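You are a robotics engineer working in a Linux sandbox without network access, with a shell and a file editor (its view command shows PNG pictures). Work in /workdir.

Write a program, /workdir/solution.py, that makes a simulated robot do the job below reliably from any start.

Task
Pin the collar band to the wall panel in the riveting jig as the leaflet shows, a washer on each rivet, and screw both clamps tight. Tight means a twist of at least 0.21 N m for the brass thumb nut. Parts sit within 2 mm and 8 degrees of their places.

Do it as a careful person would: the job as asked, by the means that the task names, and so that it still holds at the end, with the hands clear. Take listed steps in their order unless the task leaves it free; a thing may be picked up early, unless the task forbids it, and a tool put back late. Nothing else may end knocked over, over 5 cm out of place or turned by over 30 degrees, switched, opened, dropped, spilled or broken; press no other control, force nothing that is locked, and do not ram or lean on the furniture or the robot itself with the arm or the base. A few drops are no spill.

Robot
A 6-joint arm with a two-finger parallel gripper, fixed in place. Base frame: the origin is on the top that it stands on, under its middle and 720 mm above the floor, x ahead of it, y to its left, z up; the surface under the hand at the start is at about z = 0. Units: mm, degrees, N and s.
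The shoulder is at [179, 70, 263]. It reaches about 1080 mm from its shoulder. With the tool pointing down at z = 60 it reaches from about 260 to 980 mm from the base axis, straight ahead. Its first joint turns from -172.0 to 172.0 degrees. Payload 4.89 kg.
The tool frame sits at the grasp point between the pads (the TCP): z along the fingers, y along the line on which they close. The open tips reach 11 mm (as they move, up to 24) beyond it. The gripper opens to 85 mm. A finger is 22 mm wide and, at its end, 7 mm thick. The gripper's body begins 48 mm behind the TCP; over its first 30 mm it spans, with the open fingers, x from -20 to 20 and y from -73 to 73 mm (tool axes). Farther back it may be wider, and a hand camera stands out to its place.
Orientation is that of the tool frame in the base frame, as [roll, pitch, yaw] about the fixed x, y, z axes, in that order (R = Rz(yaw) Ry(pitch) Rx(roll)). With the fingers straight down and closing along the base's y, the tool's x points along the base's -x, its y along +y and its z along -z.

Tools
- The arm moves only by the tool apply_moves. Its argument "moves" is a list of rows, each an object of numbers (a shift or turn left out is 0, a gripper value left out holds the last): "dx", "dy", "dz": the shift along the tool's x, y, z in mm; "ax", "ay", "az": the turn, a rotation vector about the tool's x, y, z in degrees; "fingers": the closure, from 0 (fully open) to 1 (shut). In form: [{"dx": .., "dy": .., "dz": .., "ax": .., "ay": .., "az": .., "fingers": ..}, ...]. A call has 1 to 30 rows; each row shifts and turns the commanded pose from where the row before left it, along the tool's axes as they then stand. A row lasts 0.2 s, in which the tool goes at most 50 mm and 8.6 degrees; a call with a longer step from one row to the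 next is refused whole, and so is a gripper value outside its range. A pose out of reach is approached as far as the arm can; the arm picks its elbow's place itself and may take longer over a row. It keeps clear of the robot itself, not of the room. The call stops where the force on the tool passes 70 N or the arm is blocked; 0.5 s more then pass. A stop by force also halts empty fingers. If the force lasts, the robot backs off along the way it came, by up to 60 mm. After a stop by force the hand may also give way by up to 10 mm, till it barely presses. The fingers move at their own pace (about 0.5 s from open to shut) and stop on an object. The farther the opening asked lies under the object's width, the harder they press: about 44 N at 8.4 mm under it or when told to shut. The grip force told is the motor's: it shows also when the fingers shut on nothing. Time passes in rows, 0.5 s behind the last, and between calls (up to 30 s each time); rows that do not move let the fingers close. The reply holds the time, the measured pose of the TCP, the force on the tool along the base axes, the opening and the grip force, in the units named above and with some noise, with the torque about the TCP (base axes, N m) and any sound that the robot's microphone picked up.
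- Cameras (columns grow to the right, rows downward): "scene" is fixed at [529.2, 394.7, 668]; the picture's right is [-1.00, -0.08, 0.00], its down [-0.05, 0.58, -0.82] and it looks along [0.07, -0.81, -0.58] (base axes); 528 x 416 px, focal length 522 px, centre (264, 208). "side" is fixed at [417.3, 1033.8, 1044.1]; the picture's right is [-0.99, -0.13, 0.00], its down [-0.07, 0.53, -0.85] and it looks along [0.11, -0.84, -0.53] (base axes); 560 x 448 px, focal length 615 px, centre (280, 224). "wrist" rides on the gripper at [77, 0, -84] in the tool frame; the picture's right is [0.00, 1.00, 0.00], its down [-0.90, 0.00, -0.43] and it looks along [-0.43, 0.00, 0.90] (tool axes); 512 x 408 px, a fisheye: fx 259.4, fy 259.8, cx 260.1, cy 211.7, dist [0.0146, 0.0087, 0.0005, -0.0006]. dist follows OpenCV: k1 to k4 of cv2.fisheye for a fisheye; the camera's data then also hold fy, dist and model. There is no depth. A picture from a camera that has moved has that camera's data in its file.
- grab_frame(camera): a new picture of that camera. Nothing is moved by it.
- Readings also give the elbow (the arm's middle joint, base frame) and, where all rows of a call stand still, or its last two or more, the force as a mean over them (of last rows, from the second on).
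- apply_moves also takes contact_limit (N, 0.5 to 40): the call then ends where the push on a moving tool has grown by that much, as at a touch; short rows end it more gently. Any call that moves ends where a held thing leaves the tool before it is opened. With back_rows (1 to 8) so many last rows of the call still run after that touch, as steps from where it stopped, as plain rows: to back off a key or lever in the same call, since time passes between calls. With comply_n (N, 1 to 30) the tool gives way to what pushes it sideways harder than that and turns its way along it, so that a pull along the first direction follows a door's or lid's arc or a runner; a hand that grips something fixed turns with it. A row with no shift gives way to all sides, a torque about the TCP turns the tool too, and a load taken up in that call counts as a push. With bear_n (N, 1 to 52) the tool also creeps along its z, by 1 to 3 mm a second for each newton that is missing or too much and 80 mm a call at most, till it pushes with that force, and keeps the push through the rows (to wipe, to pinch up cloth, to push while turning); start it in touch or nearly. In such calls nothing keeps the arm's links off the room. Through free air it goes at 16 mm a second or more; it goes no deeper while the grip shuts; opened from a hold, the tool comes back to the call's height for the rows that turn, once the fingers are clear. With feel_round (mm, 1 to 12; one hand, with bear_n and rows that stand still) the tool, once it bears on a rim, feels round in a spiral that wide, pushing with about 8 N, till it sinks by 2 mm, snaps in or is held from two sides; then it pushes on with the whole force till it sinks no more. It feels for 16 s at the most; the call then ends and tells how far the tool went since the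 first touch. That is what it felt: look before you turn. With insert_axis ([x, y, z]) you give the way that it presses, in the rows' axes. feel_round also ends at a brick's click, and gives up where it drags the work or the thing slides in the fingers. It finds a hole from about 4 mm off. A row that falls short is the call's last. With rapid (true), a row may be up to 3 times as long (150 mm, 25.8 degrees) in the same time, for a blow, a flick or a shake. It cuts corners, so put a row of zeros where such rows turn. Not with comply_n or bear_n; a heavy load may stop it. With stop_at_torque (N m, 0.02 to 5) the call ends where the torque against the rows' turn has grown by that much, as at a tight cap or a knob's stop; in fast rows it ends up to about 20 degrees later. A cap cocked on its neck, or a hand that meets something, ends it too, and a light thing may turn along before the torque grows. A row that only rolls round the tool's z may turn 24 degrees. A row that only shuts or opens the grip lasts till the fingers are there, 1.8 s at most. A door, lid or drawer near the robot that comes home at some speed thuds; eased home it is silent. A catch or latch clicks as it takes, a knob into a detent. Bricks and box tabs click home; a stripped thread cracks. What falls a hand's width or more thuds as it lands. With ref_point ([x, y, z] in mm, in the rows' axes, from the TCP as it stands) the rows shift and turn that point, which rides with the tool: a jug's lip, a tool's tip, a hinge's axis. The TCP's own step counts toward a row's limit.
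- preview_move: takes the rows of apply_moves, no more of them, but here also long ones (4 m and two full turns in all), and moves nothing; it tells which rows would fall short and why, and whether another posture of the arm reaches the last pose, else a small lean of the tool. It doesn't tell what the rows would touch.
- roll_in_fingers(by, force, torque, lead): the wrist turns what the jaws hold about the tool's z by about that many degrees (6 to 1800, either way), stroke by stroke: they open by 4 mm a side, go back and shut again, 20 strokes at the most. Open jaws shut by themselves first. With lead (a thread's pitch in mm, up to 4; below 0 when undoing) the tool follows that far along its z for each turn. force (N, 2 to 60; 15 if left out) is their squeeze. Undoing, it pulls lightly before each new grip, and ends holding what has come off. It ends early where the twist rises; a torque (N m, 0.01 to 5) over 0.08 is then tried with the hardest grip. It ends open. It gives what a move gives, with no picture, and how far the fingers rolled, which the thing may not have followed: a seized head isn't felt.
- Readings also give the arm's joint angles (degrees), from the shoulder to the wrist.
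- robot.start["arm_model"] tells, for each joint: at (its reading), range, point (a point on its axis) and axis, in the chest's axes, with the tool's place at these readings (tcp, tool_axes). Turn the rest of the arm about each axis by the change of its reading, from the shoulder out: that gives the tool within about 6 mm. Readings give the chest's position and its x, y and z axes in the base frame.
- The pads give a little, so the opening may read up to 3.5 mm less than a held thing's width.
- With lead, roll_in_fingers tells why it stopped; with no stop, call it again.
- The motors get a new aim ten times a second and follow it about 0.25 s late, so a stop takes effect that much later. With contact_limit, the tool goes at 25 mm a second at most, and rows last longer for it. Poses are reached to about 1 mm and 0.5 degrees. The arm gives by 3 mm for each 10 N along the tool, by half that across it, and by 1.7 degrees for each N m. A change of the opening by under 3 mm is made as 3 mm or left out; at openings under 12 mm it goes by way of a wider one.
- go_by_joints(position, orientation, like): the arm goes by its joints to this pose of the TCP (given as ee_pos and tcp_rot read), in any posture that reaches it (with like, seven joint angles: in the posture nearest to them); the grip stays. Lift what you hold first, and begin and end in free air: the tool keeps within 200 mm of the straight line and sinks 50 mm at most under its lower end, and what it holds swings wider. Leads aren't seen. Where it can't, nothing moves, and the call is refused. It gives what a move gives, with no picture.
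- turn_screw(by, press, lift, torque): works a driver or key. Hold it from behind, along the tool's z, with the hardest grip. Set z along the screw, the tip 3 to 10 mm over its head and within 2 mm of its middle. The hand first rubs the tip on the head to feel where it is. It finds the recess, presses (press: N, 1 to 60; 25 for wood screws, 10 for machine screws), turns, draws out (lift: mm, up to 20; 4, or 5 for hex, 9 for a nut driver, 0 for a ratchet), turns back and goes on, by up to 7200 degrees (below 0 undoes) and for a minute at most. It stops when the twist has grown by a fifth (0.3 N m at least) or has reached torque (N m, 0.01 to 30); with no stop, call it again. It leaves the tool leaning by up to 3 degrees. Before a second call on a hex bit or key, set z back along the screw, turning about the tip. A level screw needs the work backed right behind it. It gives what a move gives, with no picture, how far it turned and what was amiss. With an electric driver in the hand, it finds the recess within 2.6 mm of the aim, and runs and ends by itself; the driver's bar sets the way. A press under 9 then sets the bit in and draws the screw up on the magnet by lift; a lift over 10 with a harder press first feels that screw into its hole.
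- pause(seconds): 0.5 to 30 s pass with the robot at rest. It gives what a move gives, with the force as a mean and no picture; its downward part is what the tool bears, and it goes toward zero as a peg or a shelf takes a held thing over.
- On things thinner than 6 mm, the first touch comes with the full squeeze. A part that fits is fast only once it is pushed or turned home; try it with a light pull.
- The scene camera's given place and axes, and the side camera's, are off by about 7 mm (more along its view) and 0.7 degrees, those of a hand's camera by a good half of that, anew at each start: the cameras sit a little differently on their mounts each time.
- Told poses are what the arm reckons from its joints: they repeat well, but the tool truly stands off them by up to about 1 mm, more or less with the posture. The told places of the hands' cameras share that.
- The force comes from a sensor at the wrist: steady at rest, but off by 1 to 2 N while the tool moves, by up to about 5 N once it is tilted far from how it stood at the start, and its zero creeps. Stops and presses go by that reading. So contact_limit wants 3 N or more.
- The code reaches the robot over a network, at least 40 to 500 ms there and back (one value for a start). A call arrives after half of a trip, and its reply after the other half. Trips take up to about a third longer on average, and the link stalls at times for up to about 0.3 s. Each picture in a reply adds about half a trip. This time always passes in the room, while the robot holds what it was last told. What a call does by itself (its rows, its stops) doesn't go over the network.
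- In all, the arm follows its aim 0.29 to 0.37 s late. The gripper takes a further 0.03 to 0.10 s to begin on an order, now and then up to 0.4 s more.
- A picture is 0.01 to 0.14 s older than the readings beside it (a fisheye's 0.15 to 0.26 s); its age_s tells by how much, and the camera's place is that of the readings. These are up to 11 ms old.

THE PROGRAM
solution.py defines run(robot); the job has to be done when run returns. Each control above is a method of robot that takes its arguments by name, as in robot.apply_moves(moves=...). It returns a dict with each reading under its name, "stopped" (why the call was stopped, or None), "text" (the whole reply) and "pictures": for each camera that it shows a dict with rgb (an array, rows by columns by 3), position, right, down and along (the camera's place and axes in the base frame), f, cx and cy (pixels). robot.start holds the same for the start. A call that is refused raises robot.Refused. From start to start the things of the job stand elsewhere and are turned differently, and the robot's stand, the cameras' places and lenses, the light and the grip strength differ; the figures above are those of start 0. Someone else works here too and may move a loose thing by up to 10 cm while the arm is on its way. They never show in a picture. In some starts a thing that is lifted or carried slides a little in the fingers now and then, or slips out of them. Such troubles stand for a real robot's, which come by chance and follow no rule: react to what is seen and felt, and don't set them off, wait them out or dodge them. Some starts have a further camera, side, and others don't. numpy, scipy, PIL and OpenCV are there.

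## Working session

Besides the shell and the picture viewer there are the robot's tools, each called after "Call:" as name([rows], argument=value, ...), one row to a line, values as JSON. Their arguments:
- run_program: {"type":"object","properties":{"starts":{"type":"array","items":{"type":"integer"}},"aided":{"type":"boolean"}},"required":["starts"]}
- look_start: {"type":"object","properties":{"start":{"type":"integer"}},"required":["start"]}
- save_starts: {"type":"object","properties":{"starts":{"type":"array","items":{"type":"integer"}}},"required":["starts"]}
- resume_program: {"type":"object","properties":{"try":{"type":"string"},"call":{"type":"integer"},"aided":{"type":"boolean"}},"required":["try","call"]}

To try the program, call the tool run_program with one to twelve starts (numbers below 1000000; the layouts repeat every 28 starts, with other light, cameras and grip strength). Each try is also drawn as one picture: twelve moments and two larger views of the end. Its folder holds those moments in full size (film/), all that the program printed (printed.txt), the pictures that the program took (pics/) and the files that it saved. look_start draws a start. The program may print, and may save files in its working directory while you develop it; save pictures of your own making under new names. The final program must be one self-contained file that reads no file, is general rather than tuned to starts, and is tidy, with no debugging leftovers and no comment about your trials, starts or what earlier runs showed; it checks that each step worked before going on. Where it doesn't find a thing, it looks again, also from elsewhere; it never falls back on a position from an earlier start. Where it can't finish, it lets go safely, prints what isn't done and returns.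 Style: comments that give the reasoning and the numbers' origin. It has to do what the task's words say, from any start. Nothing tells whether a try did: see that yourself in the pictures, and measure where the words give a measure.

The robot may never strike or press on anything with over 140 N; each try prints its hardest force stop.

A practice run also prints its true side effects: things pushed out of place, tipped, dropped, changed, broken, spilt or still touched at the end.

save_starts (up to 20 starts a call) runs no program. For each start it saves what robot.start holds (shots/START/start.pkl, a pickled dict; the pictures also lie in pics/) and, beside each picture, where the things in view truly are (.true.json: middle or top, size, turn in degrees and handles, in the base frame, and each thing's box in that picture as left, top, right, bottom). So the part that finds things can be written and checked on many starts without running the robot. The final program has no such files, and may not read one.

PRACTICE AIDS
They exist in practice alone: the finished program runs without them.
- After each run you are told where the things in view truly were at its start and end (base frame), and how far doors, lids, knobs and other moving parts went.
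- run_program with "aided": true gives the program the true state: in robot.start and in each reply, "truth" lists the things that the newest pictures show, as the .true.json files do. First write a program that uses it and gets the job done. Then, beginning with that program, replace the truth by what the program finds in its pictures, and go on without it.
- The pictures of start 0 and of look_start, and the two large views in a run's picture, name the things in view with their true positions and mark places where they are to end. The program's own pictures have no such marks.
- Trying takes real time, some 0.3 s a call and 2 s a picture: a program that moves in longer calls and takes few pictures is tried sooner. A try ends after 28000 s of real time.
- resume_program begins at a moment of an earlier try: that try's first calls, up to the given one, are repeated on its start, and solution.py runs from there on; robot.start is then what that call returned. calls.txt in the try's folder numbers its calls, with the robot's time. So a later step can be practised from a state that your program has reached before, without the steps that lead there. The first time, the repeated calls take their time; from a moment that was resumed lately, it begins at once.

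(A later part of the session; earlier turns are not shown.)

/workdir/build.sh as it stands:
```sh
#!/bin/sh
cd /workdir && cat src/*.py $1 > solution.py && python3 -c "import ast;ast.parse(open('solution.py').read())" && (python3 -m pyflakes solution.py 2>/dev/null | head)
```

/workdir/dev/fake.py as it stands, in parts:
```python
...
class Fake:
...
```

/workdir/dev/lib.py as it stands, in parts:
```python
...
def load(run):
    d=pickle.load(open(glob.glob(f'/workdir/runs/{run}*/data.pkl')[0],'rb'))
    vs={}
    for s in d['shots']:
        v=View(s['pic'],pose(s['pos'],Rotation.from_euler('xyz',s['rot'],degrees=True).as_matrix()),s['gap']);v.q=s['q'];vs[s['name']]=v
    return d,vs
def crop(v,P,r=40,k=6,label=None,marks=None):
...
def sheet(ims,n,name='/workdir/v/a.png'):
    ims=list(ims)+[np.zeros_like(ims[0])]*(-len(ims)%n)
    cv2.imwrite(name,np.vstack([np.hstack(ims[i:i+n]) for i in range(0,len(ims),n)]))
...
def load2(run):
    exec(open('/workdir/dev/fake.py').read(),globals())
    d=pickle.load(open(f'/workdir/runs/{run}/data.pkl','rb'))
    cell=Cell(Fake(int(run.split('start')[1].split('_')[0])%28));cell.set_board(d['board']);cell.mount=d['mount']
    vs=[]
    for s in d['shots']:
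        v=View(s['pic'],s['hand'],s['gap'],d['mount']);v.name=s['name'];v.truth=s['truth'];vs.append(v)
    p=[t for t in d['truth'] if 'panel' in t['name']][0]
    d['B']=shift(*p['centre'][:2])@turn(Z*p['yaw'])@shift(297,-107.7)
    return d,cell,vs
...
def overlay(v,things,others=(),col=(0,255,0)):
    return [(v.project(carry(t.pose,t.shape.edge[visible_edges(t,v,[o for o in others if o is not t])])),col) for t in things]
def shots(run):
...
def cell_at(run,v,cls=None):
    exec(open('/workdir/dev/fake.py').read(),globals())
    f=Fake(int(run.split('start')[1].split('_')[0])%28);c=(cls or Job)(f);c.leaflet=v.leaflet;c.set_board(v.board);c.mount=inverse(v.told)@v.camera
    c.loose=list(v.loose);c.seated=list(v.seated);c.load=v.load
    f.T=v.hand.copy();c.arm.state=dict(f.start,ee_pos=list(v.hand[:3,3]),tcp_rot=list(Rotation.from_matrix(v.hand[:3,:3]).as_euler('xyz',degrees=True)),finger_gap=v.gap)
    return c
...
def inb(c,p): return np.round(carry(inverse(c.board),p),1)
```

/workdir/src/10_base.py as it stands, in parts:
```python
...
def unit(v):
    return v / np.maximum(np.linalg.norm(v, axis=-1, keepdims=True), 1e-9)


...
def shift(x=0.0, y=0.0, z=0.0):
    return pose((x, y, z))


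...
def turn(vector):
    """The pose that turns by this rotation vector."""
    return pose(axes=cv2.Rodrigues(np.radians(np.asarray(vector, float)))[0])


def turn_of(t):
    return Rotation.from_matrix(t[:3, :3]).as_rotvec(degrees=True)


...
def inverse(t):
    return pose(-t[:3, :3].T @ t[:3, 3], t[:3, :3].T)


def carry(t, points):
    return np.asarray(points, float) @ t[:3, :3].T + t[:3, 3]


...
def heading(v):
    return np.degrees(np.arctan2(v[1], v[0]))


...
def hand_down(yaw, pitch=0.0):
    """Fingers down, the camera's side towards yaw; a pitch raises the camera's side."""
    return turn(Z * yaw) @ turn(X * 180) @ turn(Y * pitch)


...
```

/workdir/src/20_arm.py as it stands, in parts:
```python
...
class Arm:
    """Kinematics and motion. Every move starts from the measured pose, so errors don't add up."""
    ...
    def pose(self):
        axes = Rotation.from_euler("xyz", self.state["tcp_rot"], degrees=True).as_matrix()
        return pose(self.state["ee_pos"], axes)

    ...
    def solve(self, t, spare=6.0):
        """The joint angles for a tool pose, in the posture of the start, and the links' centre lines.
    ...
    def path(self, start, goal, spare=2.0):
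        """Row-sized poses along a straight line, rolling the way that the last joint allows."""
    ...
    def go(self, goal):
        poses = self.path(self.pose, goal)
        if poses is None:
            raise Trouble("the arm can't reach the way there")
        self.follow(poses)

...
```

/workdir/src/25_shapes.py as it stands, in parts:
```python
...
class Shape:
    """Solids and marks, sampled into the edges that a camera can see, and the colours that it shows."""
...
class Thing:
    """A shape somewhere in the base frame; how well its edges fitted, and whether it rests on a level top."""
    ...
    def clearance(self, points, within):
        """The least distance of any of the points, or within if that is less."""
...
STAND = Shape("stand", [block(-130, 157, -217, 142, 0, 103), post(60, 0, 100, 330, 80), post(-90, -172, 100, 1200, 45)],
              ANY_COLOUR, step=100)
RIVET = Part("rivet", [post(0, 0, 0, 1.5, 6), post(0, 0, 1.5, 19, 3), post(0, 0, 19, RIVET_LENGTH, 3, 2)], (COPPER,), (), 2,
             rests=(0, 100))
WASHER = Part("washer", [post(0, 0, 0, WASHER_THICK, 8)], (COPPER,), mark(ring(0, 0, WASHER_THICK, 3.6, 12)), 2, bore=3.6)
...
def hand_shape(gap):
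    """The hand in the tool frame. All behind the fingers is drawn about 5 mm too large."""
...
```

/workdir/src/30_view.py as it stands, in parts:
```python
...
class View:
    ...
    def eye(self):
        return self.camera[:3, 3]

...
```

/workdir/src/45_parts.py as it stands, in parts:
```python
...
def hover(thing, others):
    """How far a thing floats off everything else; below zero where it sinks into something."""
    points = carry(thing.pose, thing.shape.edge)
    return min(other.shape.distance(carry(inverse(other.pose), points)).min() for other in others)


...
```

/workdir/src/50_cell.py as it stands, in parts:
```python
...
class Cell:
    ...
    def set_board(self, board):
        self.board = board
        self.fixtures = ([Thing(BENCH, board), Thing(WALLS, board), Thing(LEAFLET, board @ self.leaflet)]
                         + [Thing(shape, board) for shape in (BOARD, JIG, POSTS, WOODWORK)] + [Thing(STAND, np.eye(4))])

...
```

```bash
cd /workdir && f(){ echo "-- $1"; grep -B$3 -A$4 "$2" runs/016_start$1/log.txt | grep -v "anchor\|sits" | cut -c1-170; }; f 67 "STOP.*left the tool" 4 16; f 78 "STOP.*left the tool" 4 16; f 70 "STOP.*left the tool" 4 0; f 73 "TROUBLE" 8 12; f 69 "no free way" 4 8;  f 59 TROUBLE 4 8
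```

```text
-- 67
  742 c484 p107 == nut [274.8 158.9  19.5] 0 (1509, 0.99, 0.65, True, 2) True 0 0
  746 c487 p108 confirm [0.5 0.1 0. ] 0.85 0.65
  758 c497 p108 down None [-0.3  0.4 -0.1]
  760 c498 p108 shut 27.6 39.3 [-0.3, -0.1, 0.6]
  764 c500 p108 STOP stopped in row 8: the held thing left the tool; the commanded pose is now the measured one 0.0 
  764 c500 p108 TROUBLE a move was stopped in row 8: the held thing left the tool
  785 c514 p114 == nut [148.2 119.   19.5] 0 (694, 0.56, 0.79, True, 2) True 0 0
  791 c517 p115 confirm [-0.1  0.1  0. ] 0.8 0.79
  803 c527 p115 down None [-0.3 -0.7  0.1]
  804 c528 p115 shut 27.6 40.2 [-0.3, 0.1, 0.3]
  809 c531 p116   slide 0.0 [-0.1  0.3  0.   0.   0.1  0. ] 0.96
-- 78
  386 c227 p54 == band [-297.6    1.1   27. ] 0 (15474, 0.96, 0.75, True, 2) True 5.0 15
  394 c230 p55 confirm [0.8 0.2 0. ] 0.8 0.75
  405 c239 p55 down None [ 0.8 -0.1  0.3]
  406 c240 p55 shut 1.2 24.0 [0.1, 1.1, 0.1]
  408 c241 p55 STOP stopped in row 5: the held thing left the tool; the commanded pose is now the measured one 0.0 
  408 c241 p55 TROUBLE a move was stopped in row 5: the held thing left the tool
  437 c255 p61 == band [-298.2    2.8   27. ] 0 (14635, 0.93, 0.78, True, 2) True 5.0 25
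  447 c258 p62 confirm [-0.2 -0.6  0. ] 0.76 0.78
  458 c268 p62 down None [-0.4 -0.3  0.1]
  460 c269 p62 shut 1.2 23.9 [0.4, 0.3, 0.3]
  465 c272 p63   slide 0.0 [-0.2 -0.1 -0.1 -3.9 -0.8  0.2] 0.56
  465 c272 p63 load [-0.4  1.2  0.8] 0.72 true [ 0.9 -0.7 -0.2] tilt 0/0
  473 c280 p63 off [[0.2, 0.1], [0.2, 0.1]]
  479 c281 p63 in -0.6 of 17.2 True [0.5, 1.1, 0.1]
-- 70
   68 c28 p14 == rivet [274.1 -44.7  22.5] 0 (309, 0.98, 0.79, True, 2) True 0 0
   73 c31 p15 confirm [-0.1 -0.2  0. ] 0.71 0.79
   85 c41 p15 down None [-0.1  0.5  0.7]
   86 c42 p15 shut 6.4 21.7 [-0.2, 0.7, 0.2]
   90 c44 p15 STOP stopped in row 6: the held thing left the tool; the commanded pose is now the measured one 0.0 
-- 73
  214 c146 p35 == rivet [ 38.3 210.2   4.3] 103 (451, 0.93, 0.64, False, 3) False 12 0
  239 c149 p36 confirm [0.5 0.  0. ] 0.49 0.64
  250 c159 p36 down None [ 0.3 -0.5  0. ]
  251 c160 p36 shut 5.9 37.2 [0.3, -1.0, -1.1]
  267 c165 p36 set down -0.2 True
  279 c173 p39 == rivet [ 99.9 249.6   4.5] 100 (443, 0.92, 0.59, True, 3) False 3 48
  296 c177 p40 confirm [-0.2  0.6  0. ] 0.55 0.59
  296 c178 p40 TROUBLE a move was refused (row 1 steps farther than a row can; nothing moved)
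-- 69
  328 c227 p53 == panel [-298.1  107.4   28.2] 0 (31741, 0.89, 0.8, True, 2) True 10.0 42
  334 c228 p53 TROUBLE there is no free way for the hand
  357 c237 p57 == panel [-298.1  107.2   28.2] 0 (31296, 0.94, 0.79, True, 2) True 20.0 35
  373 c241 p58 confirm [-0.2 -0.2  0. ] 0.74 0.79
  383 c251 p58 down None [ 1.5 -0.4 -0.1]
  384 c252 p58 shut 1.2 32.3 [1.5, 0.7, 0.2]
  389 c255 p59   slide 0.0 [-0.   0.5 -0.8 -0.2 -0.   0.1] 0.86
  389 c255 p59 load [ 0.4  0.5 -0.5] 0.86 true [ 0.4 -0.6  0.9] tilt 1/0
  392 c258 p59 off [[0.1, 0.2], [0.1, -0.2]]
-- 59
  256 c153 p39 == rivet [180.  250.4   4.5] 100 (425, 0.92, 0.61, True, 3) False 12 -30
  266 c156 p40 confirm [0.4 0.6 0. ] 0.73 0.61
  278 c166 p40 down None [-0.2 -0.5  0.1]
  279 c167 p40 shut 0.0 16.9 [0.4, 0.3, 4.8]
  279 c167 p40 TROUBLE the fingers shut to 0 mm on the rivet
```

```bash
cd /workdir && cat > tmp.py <<'E'
exec(open('dev/lib.py').read())
for run,idx in (('70',(41,42,43,44)),('60',(35,36,37,38,58,59,62,63,64)),('71',(51,52,59,60,83,84)),('76',(104,105,106,107,112,113,114))):
    V=shots('016_start'+run)
    for i in idx:
        if i>=len(V): continue
        v=V[i];c=cell_at('016_start'+run,v);s=c.arm.solve(v.hand,0)
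        print(run,i,v.name,np.round(v.hand[:3,3]),'pitch',round(np.degrees(np.arcsin(v.hand[2,0]))),'yaw',round(heading(v.hand[:3,0])),np.round(s[0]) if s else None, np.round(s[1][2][1]) if s else '')
print(c.arm.limits, c.arm.hub,c.arm.side,c.arm.knuckle,c.arm.length)
E
python3 tmp.py
```

```text
70 41 look_at [ 268. -375.   87.] pitch 0 yaw 90 [-79.  16. 135. 151.  90.  11.] [ 249. -277.  329.]
70 42 look_at [ 208. -406.   63.] pitch 20 yaw 105 [-86.  25. 120. 126.  94. -10.] [ 223. -392.  324.]
70 43 look_at [ 224. -364.  161.] pitch 0 yaw 15 [-85.   1. 136. 136.  90.  80.] [ 215. -265.  403.]
70 44 look_at [ 223. -353.  160.] pitch 0 yaw 0 [-85.  -1. 137. 137.  90.  95.] [ 215. -253.  403.]
60 35 look_at [ 418. -106.   83.] pitch 0 yaw 165 [-38.  11. 144. 155.  90. -23.] [339. -45. 325.]
60 36 take [322. -81.  60.] pitch 42 yaw 169 [-33.  23. 131. 114. 105. -16.] [417. -69. 303.]
60 37 look_at [ 412. -102.  124.] pitch 20 yaw 165 [-33.  10. 129. 120.  96. -17.] [412. -71. 384.]
60 38 look_at [362. -55. 148.] pitch 0 yaw -150 [-36. -12. 150. 138.  90. -66.] [281.   4. 390.]
60 58 look_at [ 548. -175.   54.] pitch 20 yaw -105 [ -26.   32.  121.  157.  109. -101.] [480. -53. 276.]
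60 59 look_at [ 369. -215.  136.] pitch 20 yaw 0 [-69.  -2. 152. 157.  71. 112.] [ 250. -122.  350.]
60 62 look_at [337. -48.  80.] pitch 0 yaw 30 [-38.   1. 158. 159.  90. 111.] [259.  14. 322.]
60 63 look_at [ 373. -101.  165.] pitch 0 yaw 15 [-42. -11. 145. 134.  90. 123.] [298. -34. 407.]
60 64 look_at [ 337. -135.  141.] pitch 20 yaw 30 [-70. -17. 156. 135.  71.  79.] [232. -82. 375.]
71 51 look_at [490.  81.  74.] pitch 0 yaw -165 [ -7.  19. 134. 153.  90. -22.] [391.  94. 316.]
71 52 take [456. -12.  69.] pitch 48 yaw 43 [-54.  29. 156. 177.  43.  79.] [268. -57. 246.]
71 59 look_at [423. -81.  74.] pitch 0 yaw 120 [-34.  13. 144. 157.  90.  26.] [341. -26. 317.]
71 60 take [454. -10.  70.] pitch 48 yaw 40 [-54.  32. 159. 186.  42.  84.] [257. -45. 238.]
71 83 look_at [549. -30.  74.] pitch 0 yaw 105 [-19.  24. 126. 149.  90.  56.] [454.   4. 316.]
71 84 take [455. -10.  71.] pitch 42 yaw 40 [-50.  27. 158. 185.  48.  90.] [267. -38. 251.]
76 104 look_at [ 235. -392.  112.] pitch 0 yaw 0 [-84.  12. 134. 146.  90.  96.] [ 226. -293.  354.]
76 105 look_at [ 218. -257.  111.] pitch 0 yaw 15 [-85.  -5. 153. 148.  90.  80.] [ 209. -157.  353.]
76 106 look_at [ 239. -328.  196.] pitch 1 yaw 15 [-83.  -8. 137. 129.  89.  83.] [ 224. -229.  438.]
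76 107 look_at [ 195. -341.  173.] pitch 20 yaw 15 [-103.   -6.  139.  124.   72.   61.] [ 136. -266.  417.]
76 112 look_at [ 218. -257.  110.] pitch 0 yaw 15 [-85.  -4. 153. 148.  90.  80.] [ 209. -159.  352.]
76 113 look_at [ 238. -317.  195.] pitch 0 yaw 0 [-82.  -9. 138. 129.  90.  98.] [ 226. -218.  437.]
76 114 look_at [ 193. -316.  171.] pitch 20 yaw 0 [-106.  -13.  146.  128.   71.   74.] [ 137. -221.  408.]
[[-170.  170.]
 [ -95.  112.]
 [   2.  164.]
 [ -66.  273.]
 [-170.  170.]
 [-175.  175.]] [ 59.9  -0.1 262.9] 133.96716999999998 99.92236999999999 242.04976999999997
```

View /workdir/runs/016_start70/film.png

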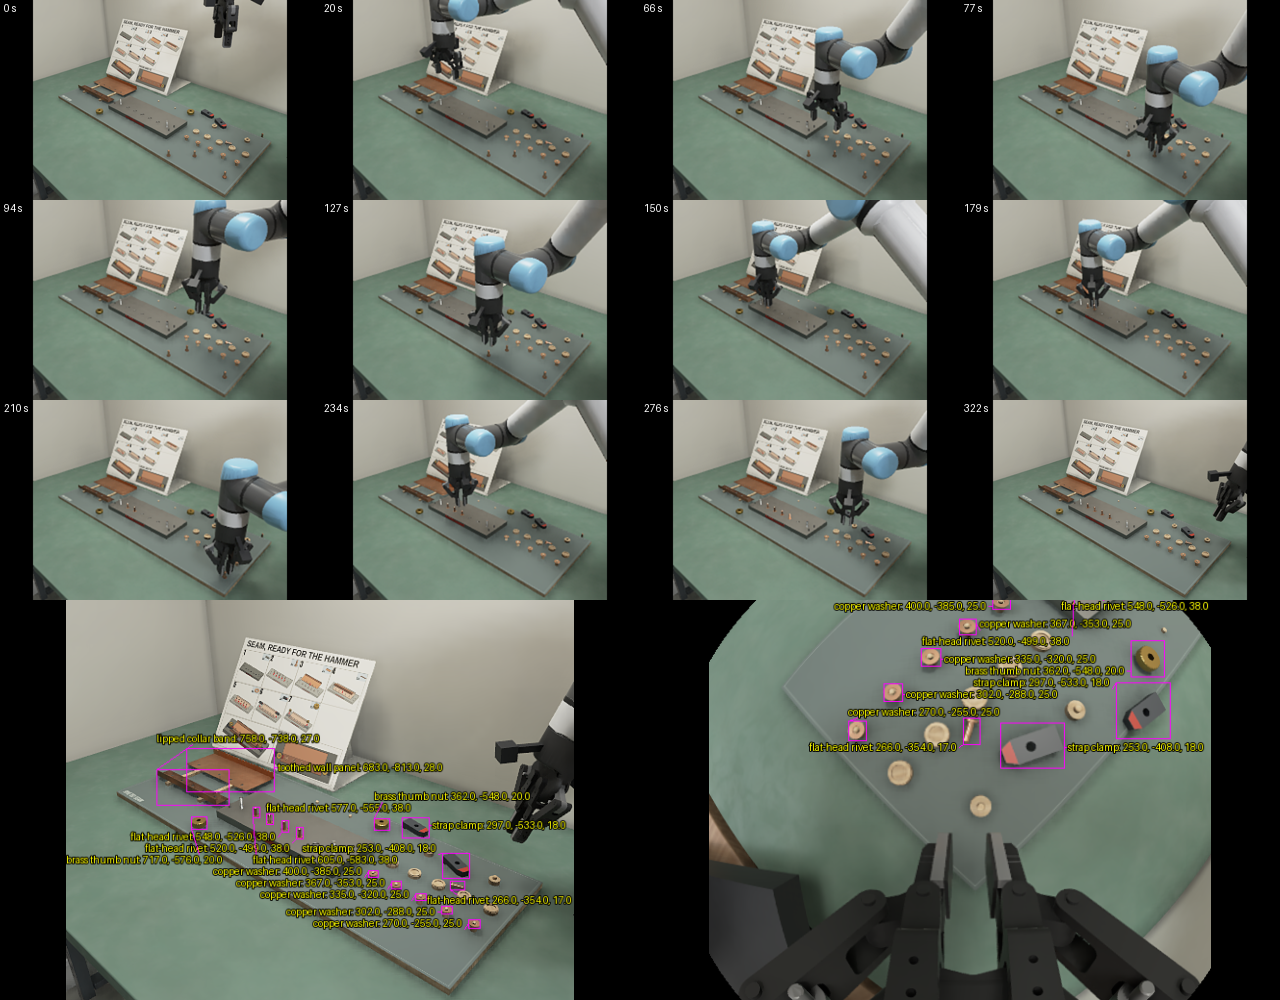

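```bash
cd /workdir && cat > dev/preview.py <<'E'

import pickle,time
def run(robot):
    arm=Arm(robot);r=np.random.default_rng(int(abs(robot.start['pictures']['wrist']['rgb'][:40,:40].astype(int).sum())))
    arm.go(shift(560,-150,200)@hand_down(heading(arm.pose[:3,0])))
    def rows(poses):
        out,last=[],arm.pose
        for t in poses:
            step=inverse(last)@t;out.append(dict(zip(("dx","dy","dz","ax","ay","az"),map(float,(*step[:3,3],*turn_of(step))))));last=t
        return out
    R=[];t0=time.time()
    while len(R)<400 and time.time()-t0<400:
        a=np.radians(r.uniform(-75,10));d=r.uniform(260,560)
        t=shift(60+d*np.cos(a),d*np.sin(a),r.uniform(25,170))@hand_down(r.uniform(0,360),r.choice([0,0,20,-20,-34,35,42,48,55]))
        s=arm.solve(t)
        if s is None: continue
        mid=shift(560,-150,200)@hand_down(heading(t[:3,0]))
        p1=arm.path(arm.pose,mid);p2=arm.path(mid,t)
        if not p1 or not p2: continue
        poses=p1[4::5]+[mid]+p2[2::3]+[t]
        try: g=robot.preview_move(moves=rows(poses))
        except robot.Refused as e: g=dict(text='REFUSED '+str(e))
        if len(R)==0: print(g.keys())
        R.append((t,poses,{k:v for k,v in g.items() if k!='pictures'}))
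    pickle.dump(R,open('prev.pkl','wb'));print(len(R),time.time()-t0)
E
./build.sh dev/preview.py
```

```text
(no output)
```

Call:
run_program(starts=[4,32,60], aided=true)

```text
start 4: the program ran to its end; ended at 95 s after 401 calls; force stops 0; side effects: none; picture: runs/017_start4/film.png
truly, at the start (base frame, mm): toothed wall panel middle [1058.0, -193.0, 28.0], turned 180.0 degrees; lipped collar band middle [1058.0, -86.0, 27.0], turned 180.0 degrees; flat-head rivet middle [468.0, -250.0, 23.0], turned 180.0 degrees; copper washer middle [555.0, -90.0, 25.0], turned 180.0 degrees; flat-head rivet middle [595.0, -202.0, 23.0], turned -151.0 degrees; copper washer middle [509.0, -90.0, 25.0], turned 180.0 degrees; flat-head rivet middle [514.0, -177.0, 23.0], turned 84.0 degrees; copper washer middle [463.0, -90.0, 25.0], turned 180.0 degrees; flat-head rivet middle [638.0, 18.0, 23.0], turned -79.0 degrees; copper washer middle [417.0, -90.0, 25.0], turned 180.0 degrees; flat-head rivet middle [323.0, -78.0, 5.0], turned -80.0 degrees; copper washer middle [371.0, -90.0, 25.0], turned 180.0 degrees; strap clamp middle [666.0, -286.0, 6.0], turned -5.0 degrees; strap clamp middle [455.0, 8.0, 18.0], turned 9.0 degrees; brass thumb nut middle [689.0, 1.0, 20.0], turned -94.0 degrees; brass thumb nut middle [955.0, -5.0, 20.0], turned -52.0 degrees
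truly, at the end (base frame, mm): toothed wall panel middle [1058.0, -193.0, 28.0], turned 180.0 degrees; lipped collar band middle [1058.0, -86.0, 27.0], turned 180.0 degrees; flat-head rivet middle [468.0, -250.0, 23.0], turned 180.0 degrees; copper washer middle [555.0, -90.0, 25.0], turned 180.0 degrees; flat-head rivet middle [595.0, -202.0, 23.0], turned -151.0 degrees; copper washer middle [509.0, -90.0, 25.0], turned 180.0 degrees; flat-head rivet middle [514.0, -177.0, 23.0], turned 84.0 degrees; copper washer middle [463.0, -90.0, 25.0], turned 180.0 degrees; flat-head rivet middle [638.0, 18.0, 23.0], turned -79.0 degrees; copper washer middle [417.0, -90.0, 25.0], turned 180.0 degrees; flat-head rivet middle [323.0, -78.0, 5.0], turned -80.0 degrees; copper washer middle [371.0, -90.0, 25.0], turned 180.0 degrees; strap clamp middle [666.0, -286.0, 6.0], turned -5.0 degrees; strap clamp middle [455.0, 8.0, 18.0], turned 9.0 degrees; brass thumb nut middle [689.0, 1.0, 20.0], turned -94.0 degrees; brass thumb nut middle [955.0, -5.0, 20.0], turned -52.0 degrees
dict_keys(['stopped', 'text', 'every row is in reach', 'truth', 'pictures'])
400 150.4716386795044

start 32: the program ran to its end; ended at 63 s after 401 calls; force stops 0; side effects: none; picture: runs/017_start32/film.png
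truly, at the start (base frame, mm): toothed wall panel middle [1058.0, -193.0, 28.0], turned 180.0 degrees; lipped collar band middle [1058.0, -86.0, 27.0], turned 180.0 degrees; flat-head rivet middle [468.0, -250.0, 23.0], turned 180.0 degrees; copper washer middle [555.0, -90.0, 25.0], turned 180.0 degrees; flat-head rivet middle [595.0, -202.0, 23.0], turned -151.0 degrees; copper washer middle [509.0, -90.0, 25.0], turned 180.0 degrees; flat-head rivet middle [514.0, -177.0, 23.0], turned 84.0 degrees; copper washer middle [463.0, -90.0, 25.0], turned 180.0 degrees; flat-head rivet middle [638.0, 18.0, 23.0], turned -79.0 degrees; copper washer middle [417.0, -90.0, 25.0], turned 180.0 degrees; flat-head rivet middle [323.0, -78.0, 5.0], turned -80.0 degrees; copper washer middle [371.0, -90.0, 25.0], turned 180.0 degrees; strap clamp middle [666.0, -286.0, 6.0], turned -5.0 degrees; strap clamp middle [455.0, 8.0, 18.0], turned 9.0 degrees; brass thumb nut middle [689.0, 1.0, 20.0], turned -94.0 degrees; brass thumb nut middle [955.0, -5.0, 20.0], turned -52.0 degrees
truly, at the end (base frame, mm): toothed wall panel middle [1058.0, -193.0, 28.0], turned 180.0 degrees; lipped collar band middle [1058.0, -86.0, 27.0], turned 180.0 degrees; flat-head rivet middle [468.0, -250.0, 23.0], turned 180.0 degrees; copper washer middle [555.0, -90.0, 25.0], turned 180.0 degrees; flat-head rivet middle [595.0, -202.0, 23.0], turned -151.0 degrees; copper washer middle [509.0, -90.0, 25.0], turned 180.0 degrees; flat-head rivet middle [514.0, -177.0, 23.0], turned 84.0 degrees; copper washer middle [463.0, -90.0, 25.0], turned 180.0 degrees; flat-head rivet middle [638.0, 18.0, 23.0], turned -79.0 degrees; copper washer middle [417.0, -90.0, 25.0], turned 180.0 degrees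; flat-head rivet middle [323.0, -78.0, 5.0], turned -80.0 degrees; copper washer middle [371.0, -90.0, 25.0], turned 180.0 degrees; strap clamp middle [666.0, -286.0, 6.0], turned -5.0 degrees; strap clamp middle [455.0, 8.0, 18.0], turned 9.0 degrees; brass thumb nut middle [689.0, 1.0, 20.0], turned -94.0 degrees; brass thumb nut middle [955.0, -5.0, 20.0], turned -52.0 degrees
dict_keys(['stopped', 'text', 'every row is in reach', 'truth', 'pictures'])
400 122.77036762237549

start 60: the program ran to its end; ended at 69 s after 401 calls; force stops 0; side effects: none; picture: runs/017_start60/film.png
truly, at the start (base frame, mm): toothed wall panel middle [1058.0, -193.0, 28.0], turned 180.0 degrees; lipped collar band middle [1058.0, -86.0, 27.0], turned 180.0 degrees; flat-head rivet middle [468.0, -250.0, 23.0], turned 180.0 degrees; copper washer middle [555.0, -90.0, 25.0], turned 180.0 degrees; flat-head rivet middle [595.0, -202.0, 23.0], turned -151.0 degrees; copper washer middle [509.0, -90.0, 25.0], turned 180.0 degrees; flat-head rivet middle [514.0, -177.0, 23.0], turned 84.0 degrees; copper washer middle [463.0, -90.0, 25.0], turned 180.0 degrees; flat-head rivet middle [638.0, 18.0, 23.0], turned -79.0 degrees; copper washer middle [417.0, -90.0, 25.0], turned 180.0 degrees; flat-head rivet middle [323.0, -78.0, 5.0], turned -80.0 degrees; copper washer middle [371.0, -90.0, 25.0], turned 180.0 degrees; strap clamp middle [666.0, -286.0, 6.0], turned -5.0 degrees; strap clamp middle [455.0, 8.0, 18.0], turned 9.0 degrees; brass thumb nut middle [689.0, 1.0, 20.0], turned -94.0 degrees; brass thumb nut middle [955.0, -5.0, 20.0], turned -52.0 degrees
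truly, at the end (base frame, mm): toothed wall panel middle [1058.0, -193.0, 28.0], turned 180.0 degrees; lipped collar band middle [1058.0, -86.0, 27.0], turned 180.0 degrees; flat-head rivet middle [468.0, -250.0, 23.0], turned 180.0 degrees; copper washer middle [555.0, -90.0, 25.0], turned 180.0 degrees; flat-head rivet middle [595.0, -202.0, 23.0], turned -151.0 degrees; copper washer middle [509.0, -90.0, 25.0], turned 180.0 degrees; flat-head rivet middle [514.0, -177.0, 23.0], turned 84.0 degrees; copper washer middle [463.0, -90.0, 25.0], turned 180.0 degrees; flat-head rivet middle [638.0, 18.0, 23.0], turned -79.0 degrees; copper washer middle [417.0, -90.0, 25.0], turned 180.0 degrees; flat-head rivet middle [323.0, -78.0, 5.0], turned -80.0 degrees; copper washer middle [371.0, -90.0, 25.0], turned 180.0 degrees; strap clamp middle [666.0, -286.0, 6.0], turned -5.0 degrees; strap clamp middle [455.0, 8.0, 18.0], turned 9.0 degrees; brass thumb nut middle [689.0, 1.0, 20.0], turned -94.0 degrees; brass thumb nut middle [955.0, -5.0, 20.0], turned -52.0 degrees
dict_keys(['stopped', 'text', 'every row is in reach', 'truth', 'pictures'])
400 128.20364785194397
```

```bash
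cd /workdir && cat > tmp.py <<'E'
exec(open('dev/lib.py').read());exec(open('dev/fake.py').read())
import re
R=sum([pickle.load(open(f'runs/017_start{s}/prev.pkl','rb')) for s in (4,32,60)],[])
print(collections.Counter(r[2].get('every row is in reach') for r in R))
bad=[r for r in R if not r[2].get('every row is in reach')]
for r in bad[:2]: print(r[2]['text'][:900],'\n')
print([r for r in R if r[2].get('every row is in reach')][0][2]['text'][:400])
C=collections.Counter(l for r in bad for l in set(re.sub(r'-?[0-9.]+','N',x)[:150] for x in r[2]['text'].split('\n')))
for k,n in C.most_common(14): print(n,k)
E
python3 tmp.py
```

```text
Counter({'': 1140, None: 60})
every row is in reach 

every row is in reach 
Traceback (most recent call last):
  File "/workdir/tmp.py", line 7, in <module>
    print([r for r in R if r[2].get('every row is in reach')][0][2]['text'][:400])
          ~~~~~~~~~~~~~~~~~~~~~~~~~~~~~~~~~~~~~~~~~~~~~~~~~~~^^^
IndexError: list index out of range
```

```bash
cd /workdir && cat > tmp.py <<'E'
exec(open('dev/lib.py').read());exec(open('dev/fake.py').read())
import re
R=sum([pickle.load(open(f'runs/017_start{s}/prev.pkl','rb')) for s in (4,32,60)],[])
bad=[r for r in R if 'every row is in reach' not in r[2]['text']]
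for r in bad[:2]: print(len(r[1]),r[2]['text'][:900],'\n')
C=collections.Counter(l for r in bad for l in set(re.sub(r'-?[0-9.]+','N',x)[:190] for x in r[2]['text'].split('\n')))
for k,n in C.most_common(14): print(n,k)
E
python3 tmp.py
```

```text
5 would fall short: row 5 (row 5: the arm would meet the robot's body; short by 57.0 mm and 4.0 degrees; no clear posture reaches the last pose from here; it does with the tool turned by [-1.0, 15.0, 0.0] degrees about the base axes) 

5 would fall short: row 5 (row 5: the arm would meet the robot's body; short by 17.0 mm and 1.0 degrees; no clear posture reaches the last pose from here; it does with the tool turned by [-12.0, 1.0, -8.0] degrees about the base axes) 

42 would fall short: row N (row N: the arm would meet the robot's body; short by N mm and N degrees; no clear posture reaches the last pose from here; it does with the tool turned by [N, N, N] 
13 would fall short: row N, N (row N: the arm would meet the robot's body; short by N mm and N degrees; no clear posture reaches the last pose from here; it does with the tool turned by [N, N, 
1 would fall short: row N, N, N, N, N, N, N (row N: the arm would meet the robot's body; short by N mm and N degrees; no clear posture reaches the last pose from here; it does with the tool tu
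1 would fall short: row N (row N: the arm would meet the robot's body; short by N mm and N degrees; another posture of the arm reaches the last pose)
1 would fall short: row N, N, N (row N: the arm would meet the robot's body; short by N mm and N degrees; another posture of the arm reaches the last pose)
1 would fall short: row N, N (row N: the arm would meet the robot's body; short by N mm and N degrees; no clear posture reaches the last pose from here)
1 would fall short: row N, N, N, N (row N: the arm would meet the robot's body; short by N mm and N degrees; another posture of the arm reaches the last pose)
```

```bash
cd /workdir && cat > tmp.py <<'E'
exec(open('dev/lib.py').read());exec(open('dev/fake.py').read())
import re
R=sum([pickle.load(open(f'runs/017_start{s}/prev.pkl','rb')) for s in (4,32,60)],[])
c=Cell(Fake(4));c.set_board(shift(760,-85)@turn(Z*180));arm=c.arm
D=[]
for t,poses,g in R:
    m=re.match(r'would fall short: row ([0-9, ]+)\(',g['text'])
    first=int(m.group(1).split(',')[0]) if m else 99
    for k,p in enumerate(poses,1):
        if k<=first and (k>=len(poses)-1 or k==first):
            s=arm.solve(p,0)
            if s: D.append((k==first,p,s,c.room(p,15,15)))
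print(len(D),sum(d[0] for d in D))
rows=[]
for b,p,(q,L),room in D:
    hs=carry(p,hand_shape(15).edge)
    rad=np.hypot(*(hs-arm.hub)[:,:2].T).min()
    st=c.fixtures[-1].clearance(hs,300)
    links=np.linspace(L[:,0],L[:,1],6)
    lr=[np.hypot(*(links[:,i]-arm.hub)[:,:2].T).min() for i in (2,3,4)]
    rows.append((b,room,*q,rad,st,*lr,p[2,3],np.degrees(np.arcsin(p[2,0]))))
A=np.array(rows);pickle.dump(D,open('v/prev.pkl','wb'))
print('bad but room>0: q1..q6, hand radius, hand-stand, link radii, z, pitch')
for r in A[(A[:,0]==1)&(A[:,1]>0)][:40]: print(np.round(r[1:]).astype(int))
print((A[:,0]==1).sum(),((A[:,0]==1)&(A[:,1]>0)).sum(),((A[:,0]==0)&(A[:,1]==0)).sum())
import matplotlib;matplotlib.use('Agg');import matplotlib.pyplot as P
f,a=P.subplots(1,3,figsize=(15,5))
for ax,(i,j) in zip(a,((4,5),(8,9),(4,3))):
    ax.scatter(A[:,i],A[:,j],s=3,c='g');B=A[A[:,0]==1];ax.scatter(B[:,i],B[:,j],s=14,c=np.where(B[:,1]>0,'r','k'))
P.savefig('v/a.png',dpi=70)
E
python3 tmp.py
```

```text
2383 60
bad but room>0: q1..q6, hand radius, hand-stand, link radii, z, pitch
[  15 -114   19  140  143   60 -121  323  101  279  258  395   70  -34]
[  15 -111   -1  147  136   57 -108  288   70  210  201  332  144  -34]
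[  15  -49   46  159  230  115 -138  231   72  144  161  264   47   35]
[  15  -41    0  161  175  104 -136  207   90  129  151  258  116   20]
[ 15 -85  11 159 199  64  30 259  72 148 164 235 151 -13]
[ 15 -88 -17 159  95  57  27 167  63 120 155 224 149  55]
[  15  -16   -4  161  165  108 -115  185   87  124  148  258  114   20]
[  15  -27   46  159  233  121 -137  225  115  141  160  262   69   41]
[  15  -41    3  162  165   90 -172  197   93  127  150  263   67    0]
[  15  -81   -5  161  150   71 -110  201   21  121  147  253   87  -20]
[  15 -112   19  135  111   52   33  302   63  308  296  390  104   55]
[  15 -112   22  137  124   66   30  277   50  299  283  386   53   42]
[  15 -107   -5  139  101   70   27  229   44  245  236  338  170   38]
[  3 -92   9 158 167  90  56 213   3 155 164 287  58   0]
[ 15 -87  57 153 233  39 119 276  57 161 170 253  56  55]
[   8 -124   -3  155  125   66   40  203    8  165  174  280  101   35]
[ 15 -56  29 162 211  62 -51 228 113 134 154 233  85 -34]
[   0 -114   25  142  144   64 -135  289   62  267  251  375   27  -34]
[  15 -111   -7  143  126   73 -121  269   75  218  208  342  157  -20]
[ 15 -71  13 161 207  96   9 220  68 136 159 233 143 -34]
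[   3 -104    9  143  117   76   19  215    3  249  240  335   87   38]
[ 15 -56  20 160 213  78 -18 233 106 144 162 231 123 -34]
[ 15 -68  14 160 136  47  41 215  91 145 165 259  84  55]
[  14 -109   13  149  127   55   39  241   14  216  214  318   83   48]
[  15 -121    1  149  116   63   34  217   15  202  202  302  112   43]
[  0 -84  48 145 216  54 125 329  72 226 216 314  26  42]
[ 15 -77  50 150 239  77 117 296  73 195 200 263  52  26]
[  15 -119    9  144  126   70 -147  244   26  243  232  344   83  -34]
[  15 -107   16  160  173   55   85  244   33  142  157  263   78   35]
[   9  -91   -7  160  153   90 -126  190    9  128  150  264   94    0]
[ 15 -63  -8 161 170  59 119 232 128 118 146 223 163  35]
[  15  -29    1  161  168  109 -109  186   80  130  151  261  100   20]
[  15  -48   50  162  236  126 -127  194   27  121  149  250   62   42]
[  11  -13   56  154  250  118 -151  237  137  156  173  255   66   48]
[ 15 -63  19 161 194 104  45 217  35 141 157 268  69 -20]
[ 15 -99   6 162 176  57 -75 226  15 128 150 241 116 -34]
[ 15 -24   5 160 196  71 151 248 165 139 159 227 159  35]
[ 15 -44   9 161 170  90  14 184  87 134 153 269  54   0]
[  15 -118  -17  159  126   64 -124  193   25  118  146  251  123  -31]
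[  4 -68  24 156 188 123  76 220   4 173 175 297  72 -34]
60 46 447Traceback (most recent call last):
  File "/workdir/tmp.py", line 26, in <module>
    import matplotlib;matplotlib.use('Agg');import matplotlib.pyplot as P
    ^^^^^^^^^^^^^^^^^
ModuleNotFoundError: No module named 'matplotlib'
```

```bash
cd /workdir && cat > tmp.py <<'E'
exec(open('dev/lib.py').read());exec(open('dev/fake.py').read())
D=pickle.load(open('v/prev.pkl','rb'))
c=Cell(Fake(4));c.set_board(shift(760,-85)@turn(Z*180));arm=c.arm
rows=[]
for b,p,(q,L),room in D:
    hs=carry(p,hand_shape(15).edge)
    st=c.fixtures[-1].clearance(hs,300)
    links=np.linspace(L[:,0],L[:,1],8)
    lr=np.hypot(*(links[:,2:].reshape(-1,3)-arm.hub)[:,:2].T).min()
    ls=[c.fixtures[-1].clearance(links[:,i],400) for i in range(5)]
    rows.append((b,links[...,2].min(),*q,st,lr,*ls,p[2,3],np.degrees(np.arcsin(p[2,0]))))
A=np.array(rows);A=A[A[:,1]>=120]
ok=(A[:,4]<=157)&(A[:,9]>=170)&(A[:,8]>=20)
print(len(A),ok.sum(),(A[ok,0]==1).sum())
print('zmin q1..q6 hand-stand linkrad link-stand(5) z pitch')
for r in A[ok&(A[:,0]==1)]: print(np.round(r[1:]).astype(int))
print('good with low q1')
G=A[ok&(A[:,0]==0)];
for r in G[np.argsort(G[:,2])][:16]: print(np.round(r[1:]).astype(int))
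print([ (lo,((A[ok,2]<lo)&(A[ok,2]>=lo-5)&(A[ok,0]==0)).sum(),((A[ok,2]<lo)&(A[ok,2]>=lo-5)&(A[ok,0]==1)).sum()) for lo in range(-75,-125,-5)])
E
python3 tmp.py; cat start0/pics/000_side.json | head -c 300
```

```text
2369 2207 11
zmin q1..q6 hand-stand linkrad link-stand(5) z pitch
[ 229 -114   19  140  143   60 -121  101  258   36   22   15  156  178   70  -34]
[ 304 -111   -1  147  136   57 -108   70  201  179   33    0  120  161  144  -34]
[120 -90  48 144 238  65 130  80 236 126  60  60  38 110  82  43]
[ 214 -112   19  135  111   52   33   63  296   34   28   47  165  173  104   55]
[ 196 -112   22  137  124   66   30   50  283   13   31   40  156  169   53   42]
[ 322 -107   -5  139  101   70   27   44  236  205   49    4  153  209  170   38]
[ 186 -114   25  142  144   64 -135   62  251    0   22    4  143  158   27  -34]
[ 337 -111   -7  143  126   73 -121   75  208  224   32    0  126  177  157  -20]
[144 -84  48 145 216  54 125  72 216 148  64  64  55  89  26  42]
[130 -77  50 150 239  77 117  73 194 182  66  66  67 107  52  26]
[ 243 -119    9  144  126   70 -147   26  232  108    3    0  136  140   83  -34]
good with low q1
[ 193 -110   36  142  181   35   94  138  242    0   43    7  110  154   83   55]
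[ 200 -109   28  143  164   49   79  112  242    0   41   11  140  163   57   42]
[ 304 -108    3  133   97   73   20   42  283  143   44   44  181  201  161   42]
[ 304 -108    3  133   97   73   20   42  283  143   44   44  181  201  161   42]
[ 274 -108   13  127  101   74   18   74  327   73   44   93  194  201  132   42]
[ 275 -107   17  122  101   71   23  108  357   47   49  128  213  236  133   42]
[ 260 -106   14  133  118   71 -148   77  297   65   54   72  194  193  101  -34]
[ 219 -106   16  141  129   65   37   31  254   48   53   27  162  146   68   38]
[ 274 -105    0  150  132   68 -131   28  195  163   55    0  115  171  105  -28]
[ 226 -105   19  142  136   39   59   81  251   35   54   27  161  160  116   55]
[ 182 -105   30  122  113   73   19  116  376    0   55  150  191  251   39   42]
[ 344 -104  -10  145  128   73 -113   70  195  235   60    0  115  199  161  -18]
[ 204 -104   23  134  128   69   33   78  301   12   60   83  174  195   47   35]
[ 315 -104   -4  149  141   60  -98   69  189  193   61    1  109  183  150  -31]
[ 264 -104   21  122  113   51   48  161  364   22   62  146  229  267  136   48]
[ 347 -103   -2  138  132   71 -105  102  239  174   62   27  157  227  166  -20]
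[(-75, np.int64(93), np.int64(1)), (-80, np.int64(104), np.int64(1)), (-85, np.int64(74), np.int64(1)), (-90, np.int64(57), np.int64(0)), (-95, np.int64(38), np.int64(0)), (-100, np.int64(12), np.int64(0)), (-105, np.int64(10), np.int64(1)), (-110, np.int64(1), np.int64(6)), (-115, np.int64(0), np.int64(1)), (-120, np.int64(0), np.int64(0))]
{"position": [417.3, 1033.8, 1044.1], "right": [-0.9913, -0.1319, 0.0], "down": [-0.0705, 0.5294, -0.8454], "along": [0.1116, -0.8381, -0.5341], "f": 615.4, "cx": 280.0, "cy": 224.0, "age_s": 0.061}
```

View /workdir/start0/pics/000_side.png

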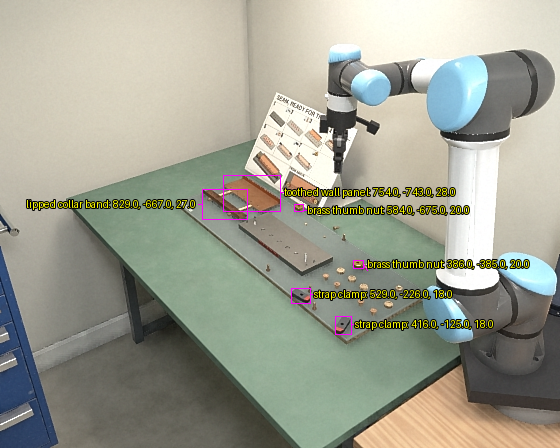

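```bash
cd /workdir && cat > tmp.py <<'E'
exec(open('dev/lib.py').read());exec(open('dev/fake.py').read())
D=pickle.load(open('v/prev.pkl','rb'))
c=Cell(Fake(4));c.set_board(shift(760,-85)@turn(Z*180));arm=c.arm
plate=Thing(Shape('p',STAND.solids[:1],step=100),np.eye(4))
rows=[]
for b,p,(q,L),room in D:
    left=unit(L[0,0]-L[0,1]);cuff=L[1,1];kn=L[2,1];wr=L[3,1]
    rad=lambda P:np.hypot(*(np.atleast_2d(P)-arm.hub)[:,:2].T).min()
    hs=carry(p,hand_shape(15).edge)
    rows.append((b,q[0],q[2],rad(cuff),rad(kn),rad(wr),rad(hs),plate.clearance(hs,300),cuff[2],plate.clearance(np.linspace(L[2,0],L[2,1],8),400),plate.clearance(np.linspace(L[3,0],L[3,1],8),400)))
A=np.array(rows);A=A[(A[:,1]>-103)&(A[:,8]>120)]
print('q1 q3 r_cuff r_knuckle r_wrist r_hand hand-plate cuffz l2-plate l3-plate')
B=A[A[:,0]==1];G=A[A[:,0]==0]
B=B[B[:,7]>8]
for r in B[np.argsort(B[:,3])][::1]: print(np.round(r[1:]).astype(int),end=' ') if r[3]<150 else print('\n*',np.round(r[1:]).astype(int),end='')
print()
for lo in range(115,175,5): print(lo,((G[:,3]>=lo)&(G[:,3]<lo+5)).sum(),((B[:,3]>=lo)&(B[:,3]<lo+5)).sum(),end=' | ')
print()
for lo in range(153,164): print(lo,((G[:,2]>=lo)&(G[:,2]<lo+1)).sum(),((B[:,2]>=lo)&(B[:,2]<lo+1)).sum(),end=' | ')
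print();print(np.sort(G[:,9])[:12].round(),np.sort(G[:,7])[:12].round())
E
python3 tmp.py
```

```text
q1 q3 r_cuff r_knuckle r_wrist r_hand hand-plate cuffz l2-plate l3-plate
[-63 161 116 177 251 232 128 333 230 213] [-88 159 119 179 230 167  63 361 258 185] [-48 162 119 179 250 194  27 202  99  75] [-81 161 120 180 257 201  21 326 223 212] [-16 161 123 182 259 185  87 327 224 215] [-41 162 126 184 263 197  93 309 206 206] [-91 160 127 185 264 190   9 336 233 233] [-99 162 127 185 263 226  15 302 199 191] [-36 156 127 185 243 236 138 145  42  48] [-41 161 128 185 262 207  90 319 216 201] [-75 157 128 185 254 251  95 158  55  52] [-62 161 128 186 265 215  68 321 218 210] [-29 161 129 186 264 186  80 316 213 207] [-56 162 133 189 263 228 113 250 147 126] [-44 161 133 189 269 184  87 296 193 193] [-23 161 134 189 266 222 112 228 125 108] [-71 161 135 190 256 220  68 288 185 152] [-82 161 135 190 258 229  45 274 171 139] [-24 160 137 192 261 248 165 307 204 174] [-78 159 138 192 263 233  46 191  88  60] [-63 161 139 193 272 217  35 272 169 155] [-27 159 140 194 264 225 115 204 101  72] [-56 160 143 196 264 233 106 270 167 135] [-49 159 143 196 269 231  72 202  99  74] [-68 160 144 196 259 215  91 285 182 120] [-43 160 145 198 278 212 106 239 136 125] [-32 156 146 198 266 241 142 177  74  55] [-85 159 147 199 270 259  72 293 190 161] 
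* [-13 154 155 205 267 237 137 163  60  40]
* [-20 152 158 207 280 224 110 138  35  48]
* [-87 153 160 209 285 276  57 156  53  43]
* [-57 150 179 224 288 260  65 141  38  88]
* [-77 150 194 236 302 296  73 169  66  67]
* [-84 145 225 262 344 329  72 167  64  55]
* [-90 144 235 271 333 337  80 163  60  38]
115 0 4 | 120 3 1 | 125 1 8 | 130 4 3 | 135 5 5 | 140 11 4 | 145 14 3 | 150 10 1 | 155 15 1 | 160 13 1 | 165 25 0 | 170 23 0 | 
153 38 1 | 154 33 1 | 155 22 1 | 156 27 1 | 157 10 1 | 158 15 3 | 159 8 4 | 160 0 7 | 161 0 11 | 162 0 0 | 163 0 0 | 
[42. 43. 43. 52. 61. 61. 66. 66. 68. 71. 72. 73.] [ 0.  3.  9.  9.  9. 10. 10. 11. 13. 14. 15. 15.]
```

```bash
cd /workdir && cat > tmp.py <<'E'
exec(open('dev/lib.py').read())
run='016_start60';V=shots(run);ims=[]
for i in (10,11,133,134,159,160,163,164):
    v=V[i];P=carry(v.board,(343.3,4.5,25))
    ims.append(crop(v,P,50,3,f"{i} d{np.linalg.norm(v.eye-P):.0f}",overlay(v,[t for t in v.loose if np.linalg.norm(t.middle-P)<60])))
sheet(ims,4)
for i in (13,130,140,148,158,161,163,165,167):
    v=V[i];c=cell_at(run,v);print(i,[(t.shape.name,inb(c,t.middle).round().astype(int).tolist()) for t in v.loose if t.shape in(WASHER,RIVET)])
E
python3 tmp.py
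```

```text
13 [('rivet', [246, 92, 22]), ('rivet', [165, 117, 22]), ('washer', [251, 5, 25]), ('washer', [297, 5, 25]), ('rivet', [122, -103, 22]), ('washer', [205, 5, 25]), ('washer', [389, 5, 25]), ('washer', [343, 5, 25]), ('rivet', [437, -7, 4]), ('rivet', [292, 165, 22])]
130 [('rivet', [344, 3, 22])]
140 [('rivet', [344, 3, 22])]
148 [('rivet', [344, 3, 22])]
158 [('rivet', [344, 3, 22])]
161 [('rivet', [344, 3, 22]), ('washer', [-189, -80, 8])]
163 [('rivet', [344, 3, 22]), ('washer', [-189, -80, 8])]
165 [('rivet', [344, 3, 22]), ('washer', [-189, -80, 8])]
167 [('rivet', [344, 3, 22]), ('washer', [-189, -80, 8])]
```

View /workdir/v/a.png

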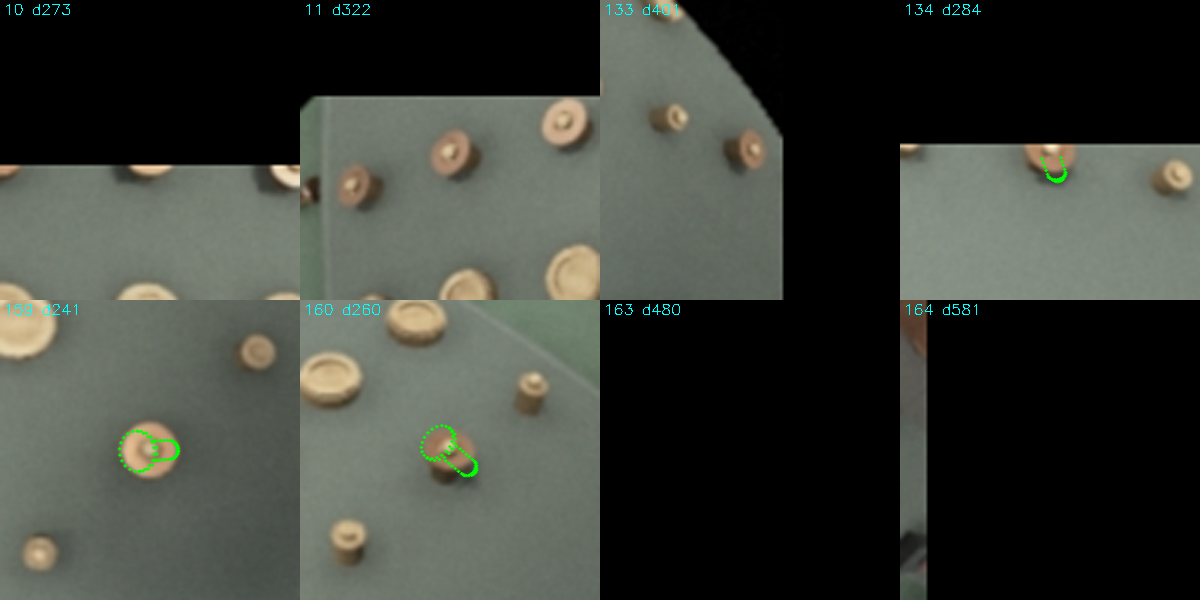

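```bash
cd /workdir && cat > tmp.py <<'E'
exec(open('dev/lib.py').read())
for s in '58 59 60 67 68 69 70 71 73 78'.split():
    run='016_start'+s;V=shots(run);seen=set();out=[]
    for i in range(13,len(V)):
        v=V[i];T=[x for w in V[max(1,i-12):i+1] for x in w.truth]
        for t in v.loose:
            key=t.pose.tobytes()
            if key in seen: continue
            seen.add(key)
            d=min([np.linalg.norm(t.middle-x['centre']) for x in T if x['name'].endswith(t.shape.name)],default=99)
            if d>6:
                o=min(T,key=lambda x:np.linalg.norm(t.middle-x['centre']))
                near=np.linalg.norm(t.middle-o['centre'])
                out.append(f"{i}:{t.shape.name}{np.round(carry(inverse(v.board),t.middle)).astype(int).tolist()}t{t.tilt:.0f}h{hover(t,v.fixtures+v.seated):.0f}"+(f"~{o['name'].split()[-1]}{near:.0f}" if near<16 else ''))
    print(s,' '.join(out[:14]))
E
python3 tmp.py
```

```text
58 40:washer[100, 249, 8]t89h-0~rivet3
59 35:washer[274, 185, 7]t86h-1 35:washer[254, 187, 13]t83h1 66:rivet[-250, 147, 16]t100h-4 66:rivet[-258, 147, 18]t76h-3
60 36:washer[436, -7, 9]t67h1~rivet4 50:rivet[343, 1, 22]t133h-4~washer4 61:washer[298, 130, 21]t89h0~rivet4 61:rivet[345, 3, 22]t140h-5~washer4 90:rivet[301, 130, 24]t24h-0~rivet7 159:washer[-189, -80, 8]t19h-6~nut13
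67 90:washer[-237, 32, 17]t41h-3 90:washer[-238, 55, 17]t36h-4 90:washer[-239, 13, 17]t31h-4
68 32:rivet[145, 16, 45]t160h-1 50:rivet[-251, 146, 20]t50h-3
69 13:washer[393, 172, 13]t0h0~rivet11 40:washer[-40, 0, 30]t0h-1~rivet8 46:rivet[-1, 1, 44]t158h-3~rivet6 56:rivet[-235, 149, 24]t100h0 93:washer[250, 61, 17]t22h-3 94:rivet[250, 54, 9]t152h-6 99:rivet[390, 63, 16]t100h-4
70 42:rivet[342, 59, 24]t100h0 42:washer[321, 75, 19]t77h-1~rivet4
71 22:washer[235, 131, 18]t14h-3 39:washer[452, 36, 7]t61h-1~rivet2 71:rivet[385, 5, 32]t156h-1~washer9 79:washer[296, -82, 19]t79h-1~rivet2 95:rivet[395, 8, 18]t117h-4~washer10 103:washer[297, -82, 19]t80h-1~rivet2 103:washer[293, -85, 18]t82h-2~rivet4 111:rivet[395, 6, 21]t133h-3~washer7
73 
78 58:washer[-351, 122, 27]t84h-0 58:washer[-351, 104, 27]t84h-1
```

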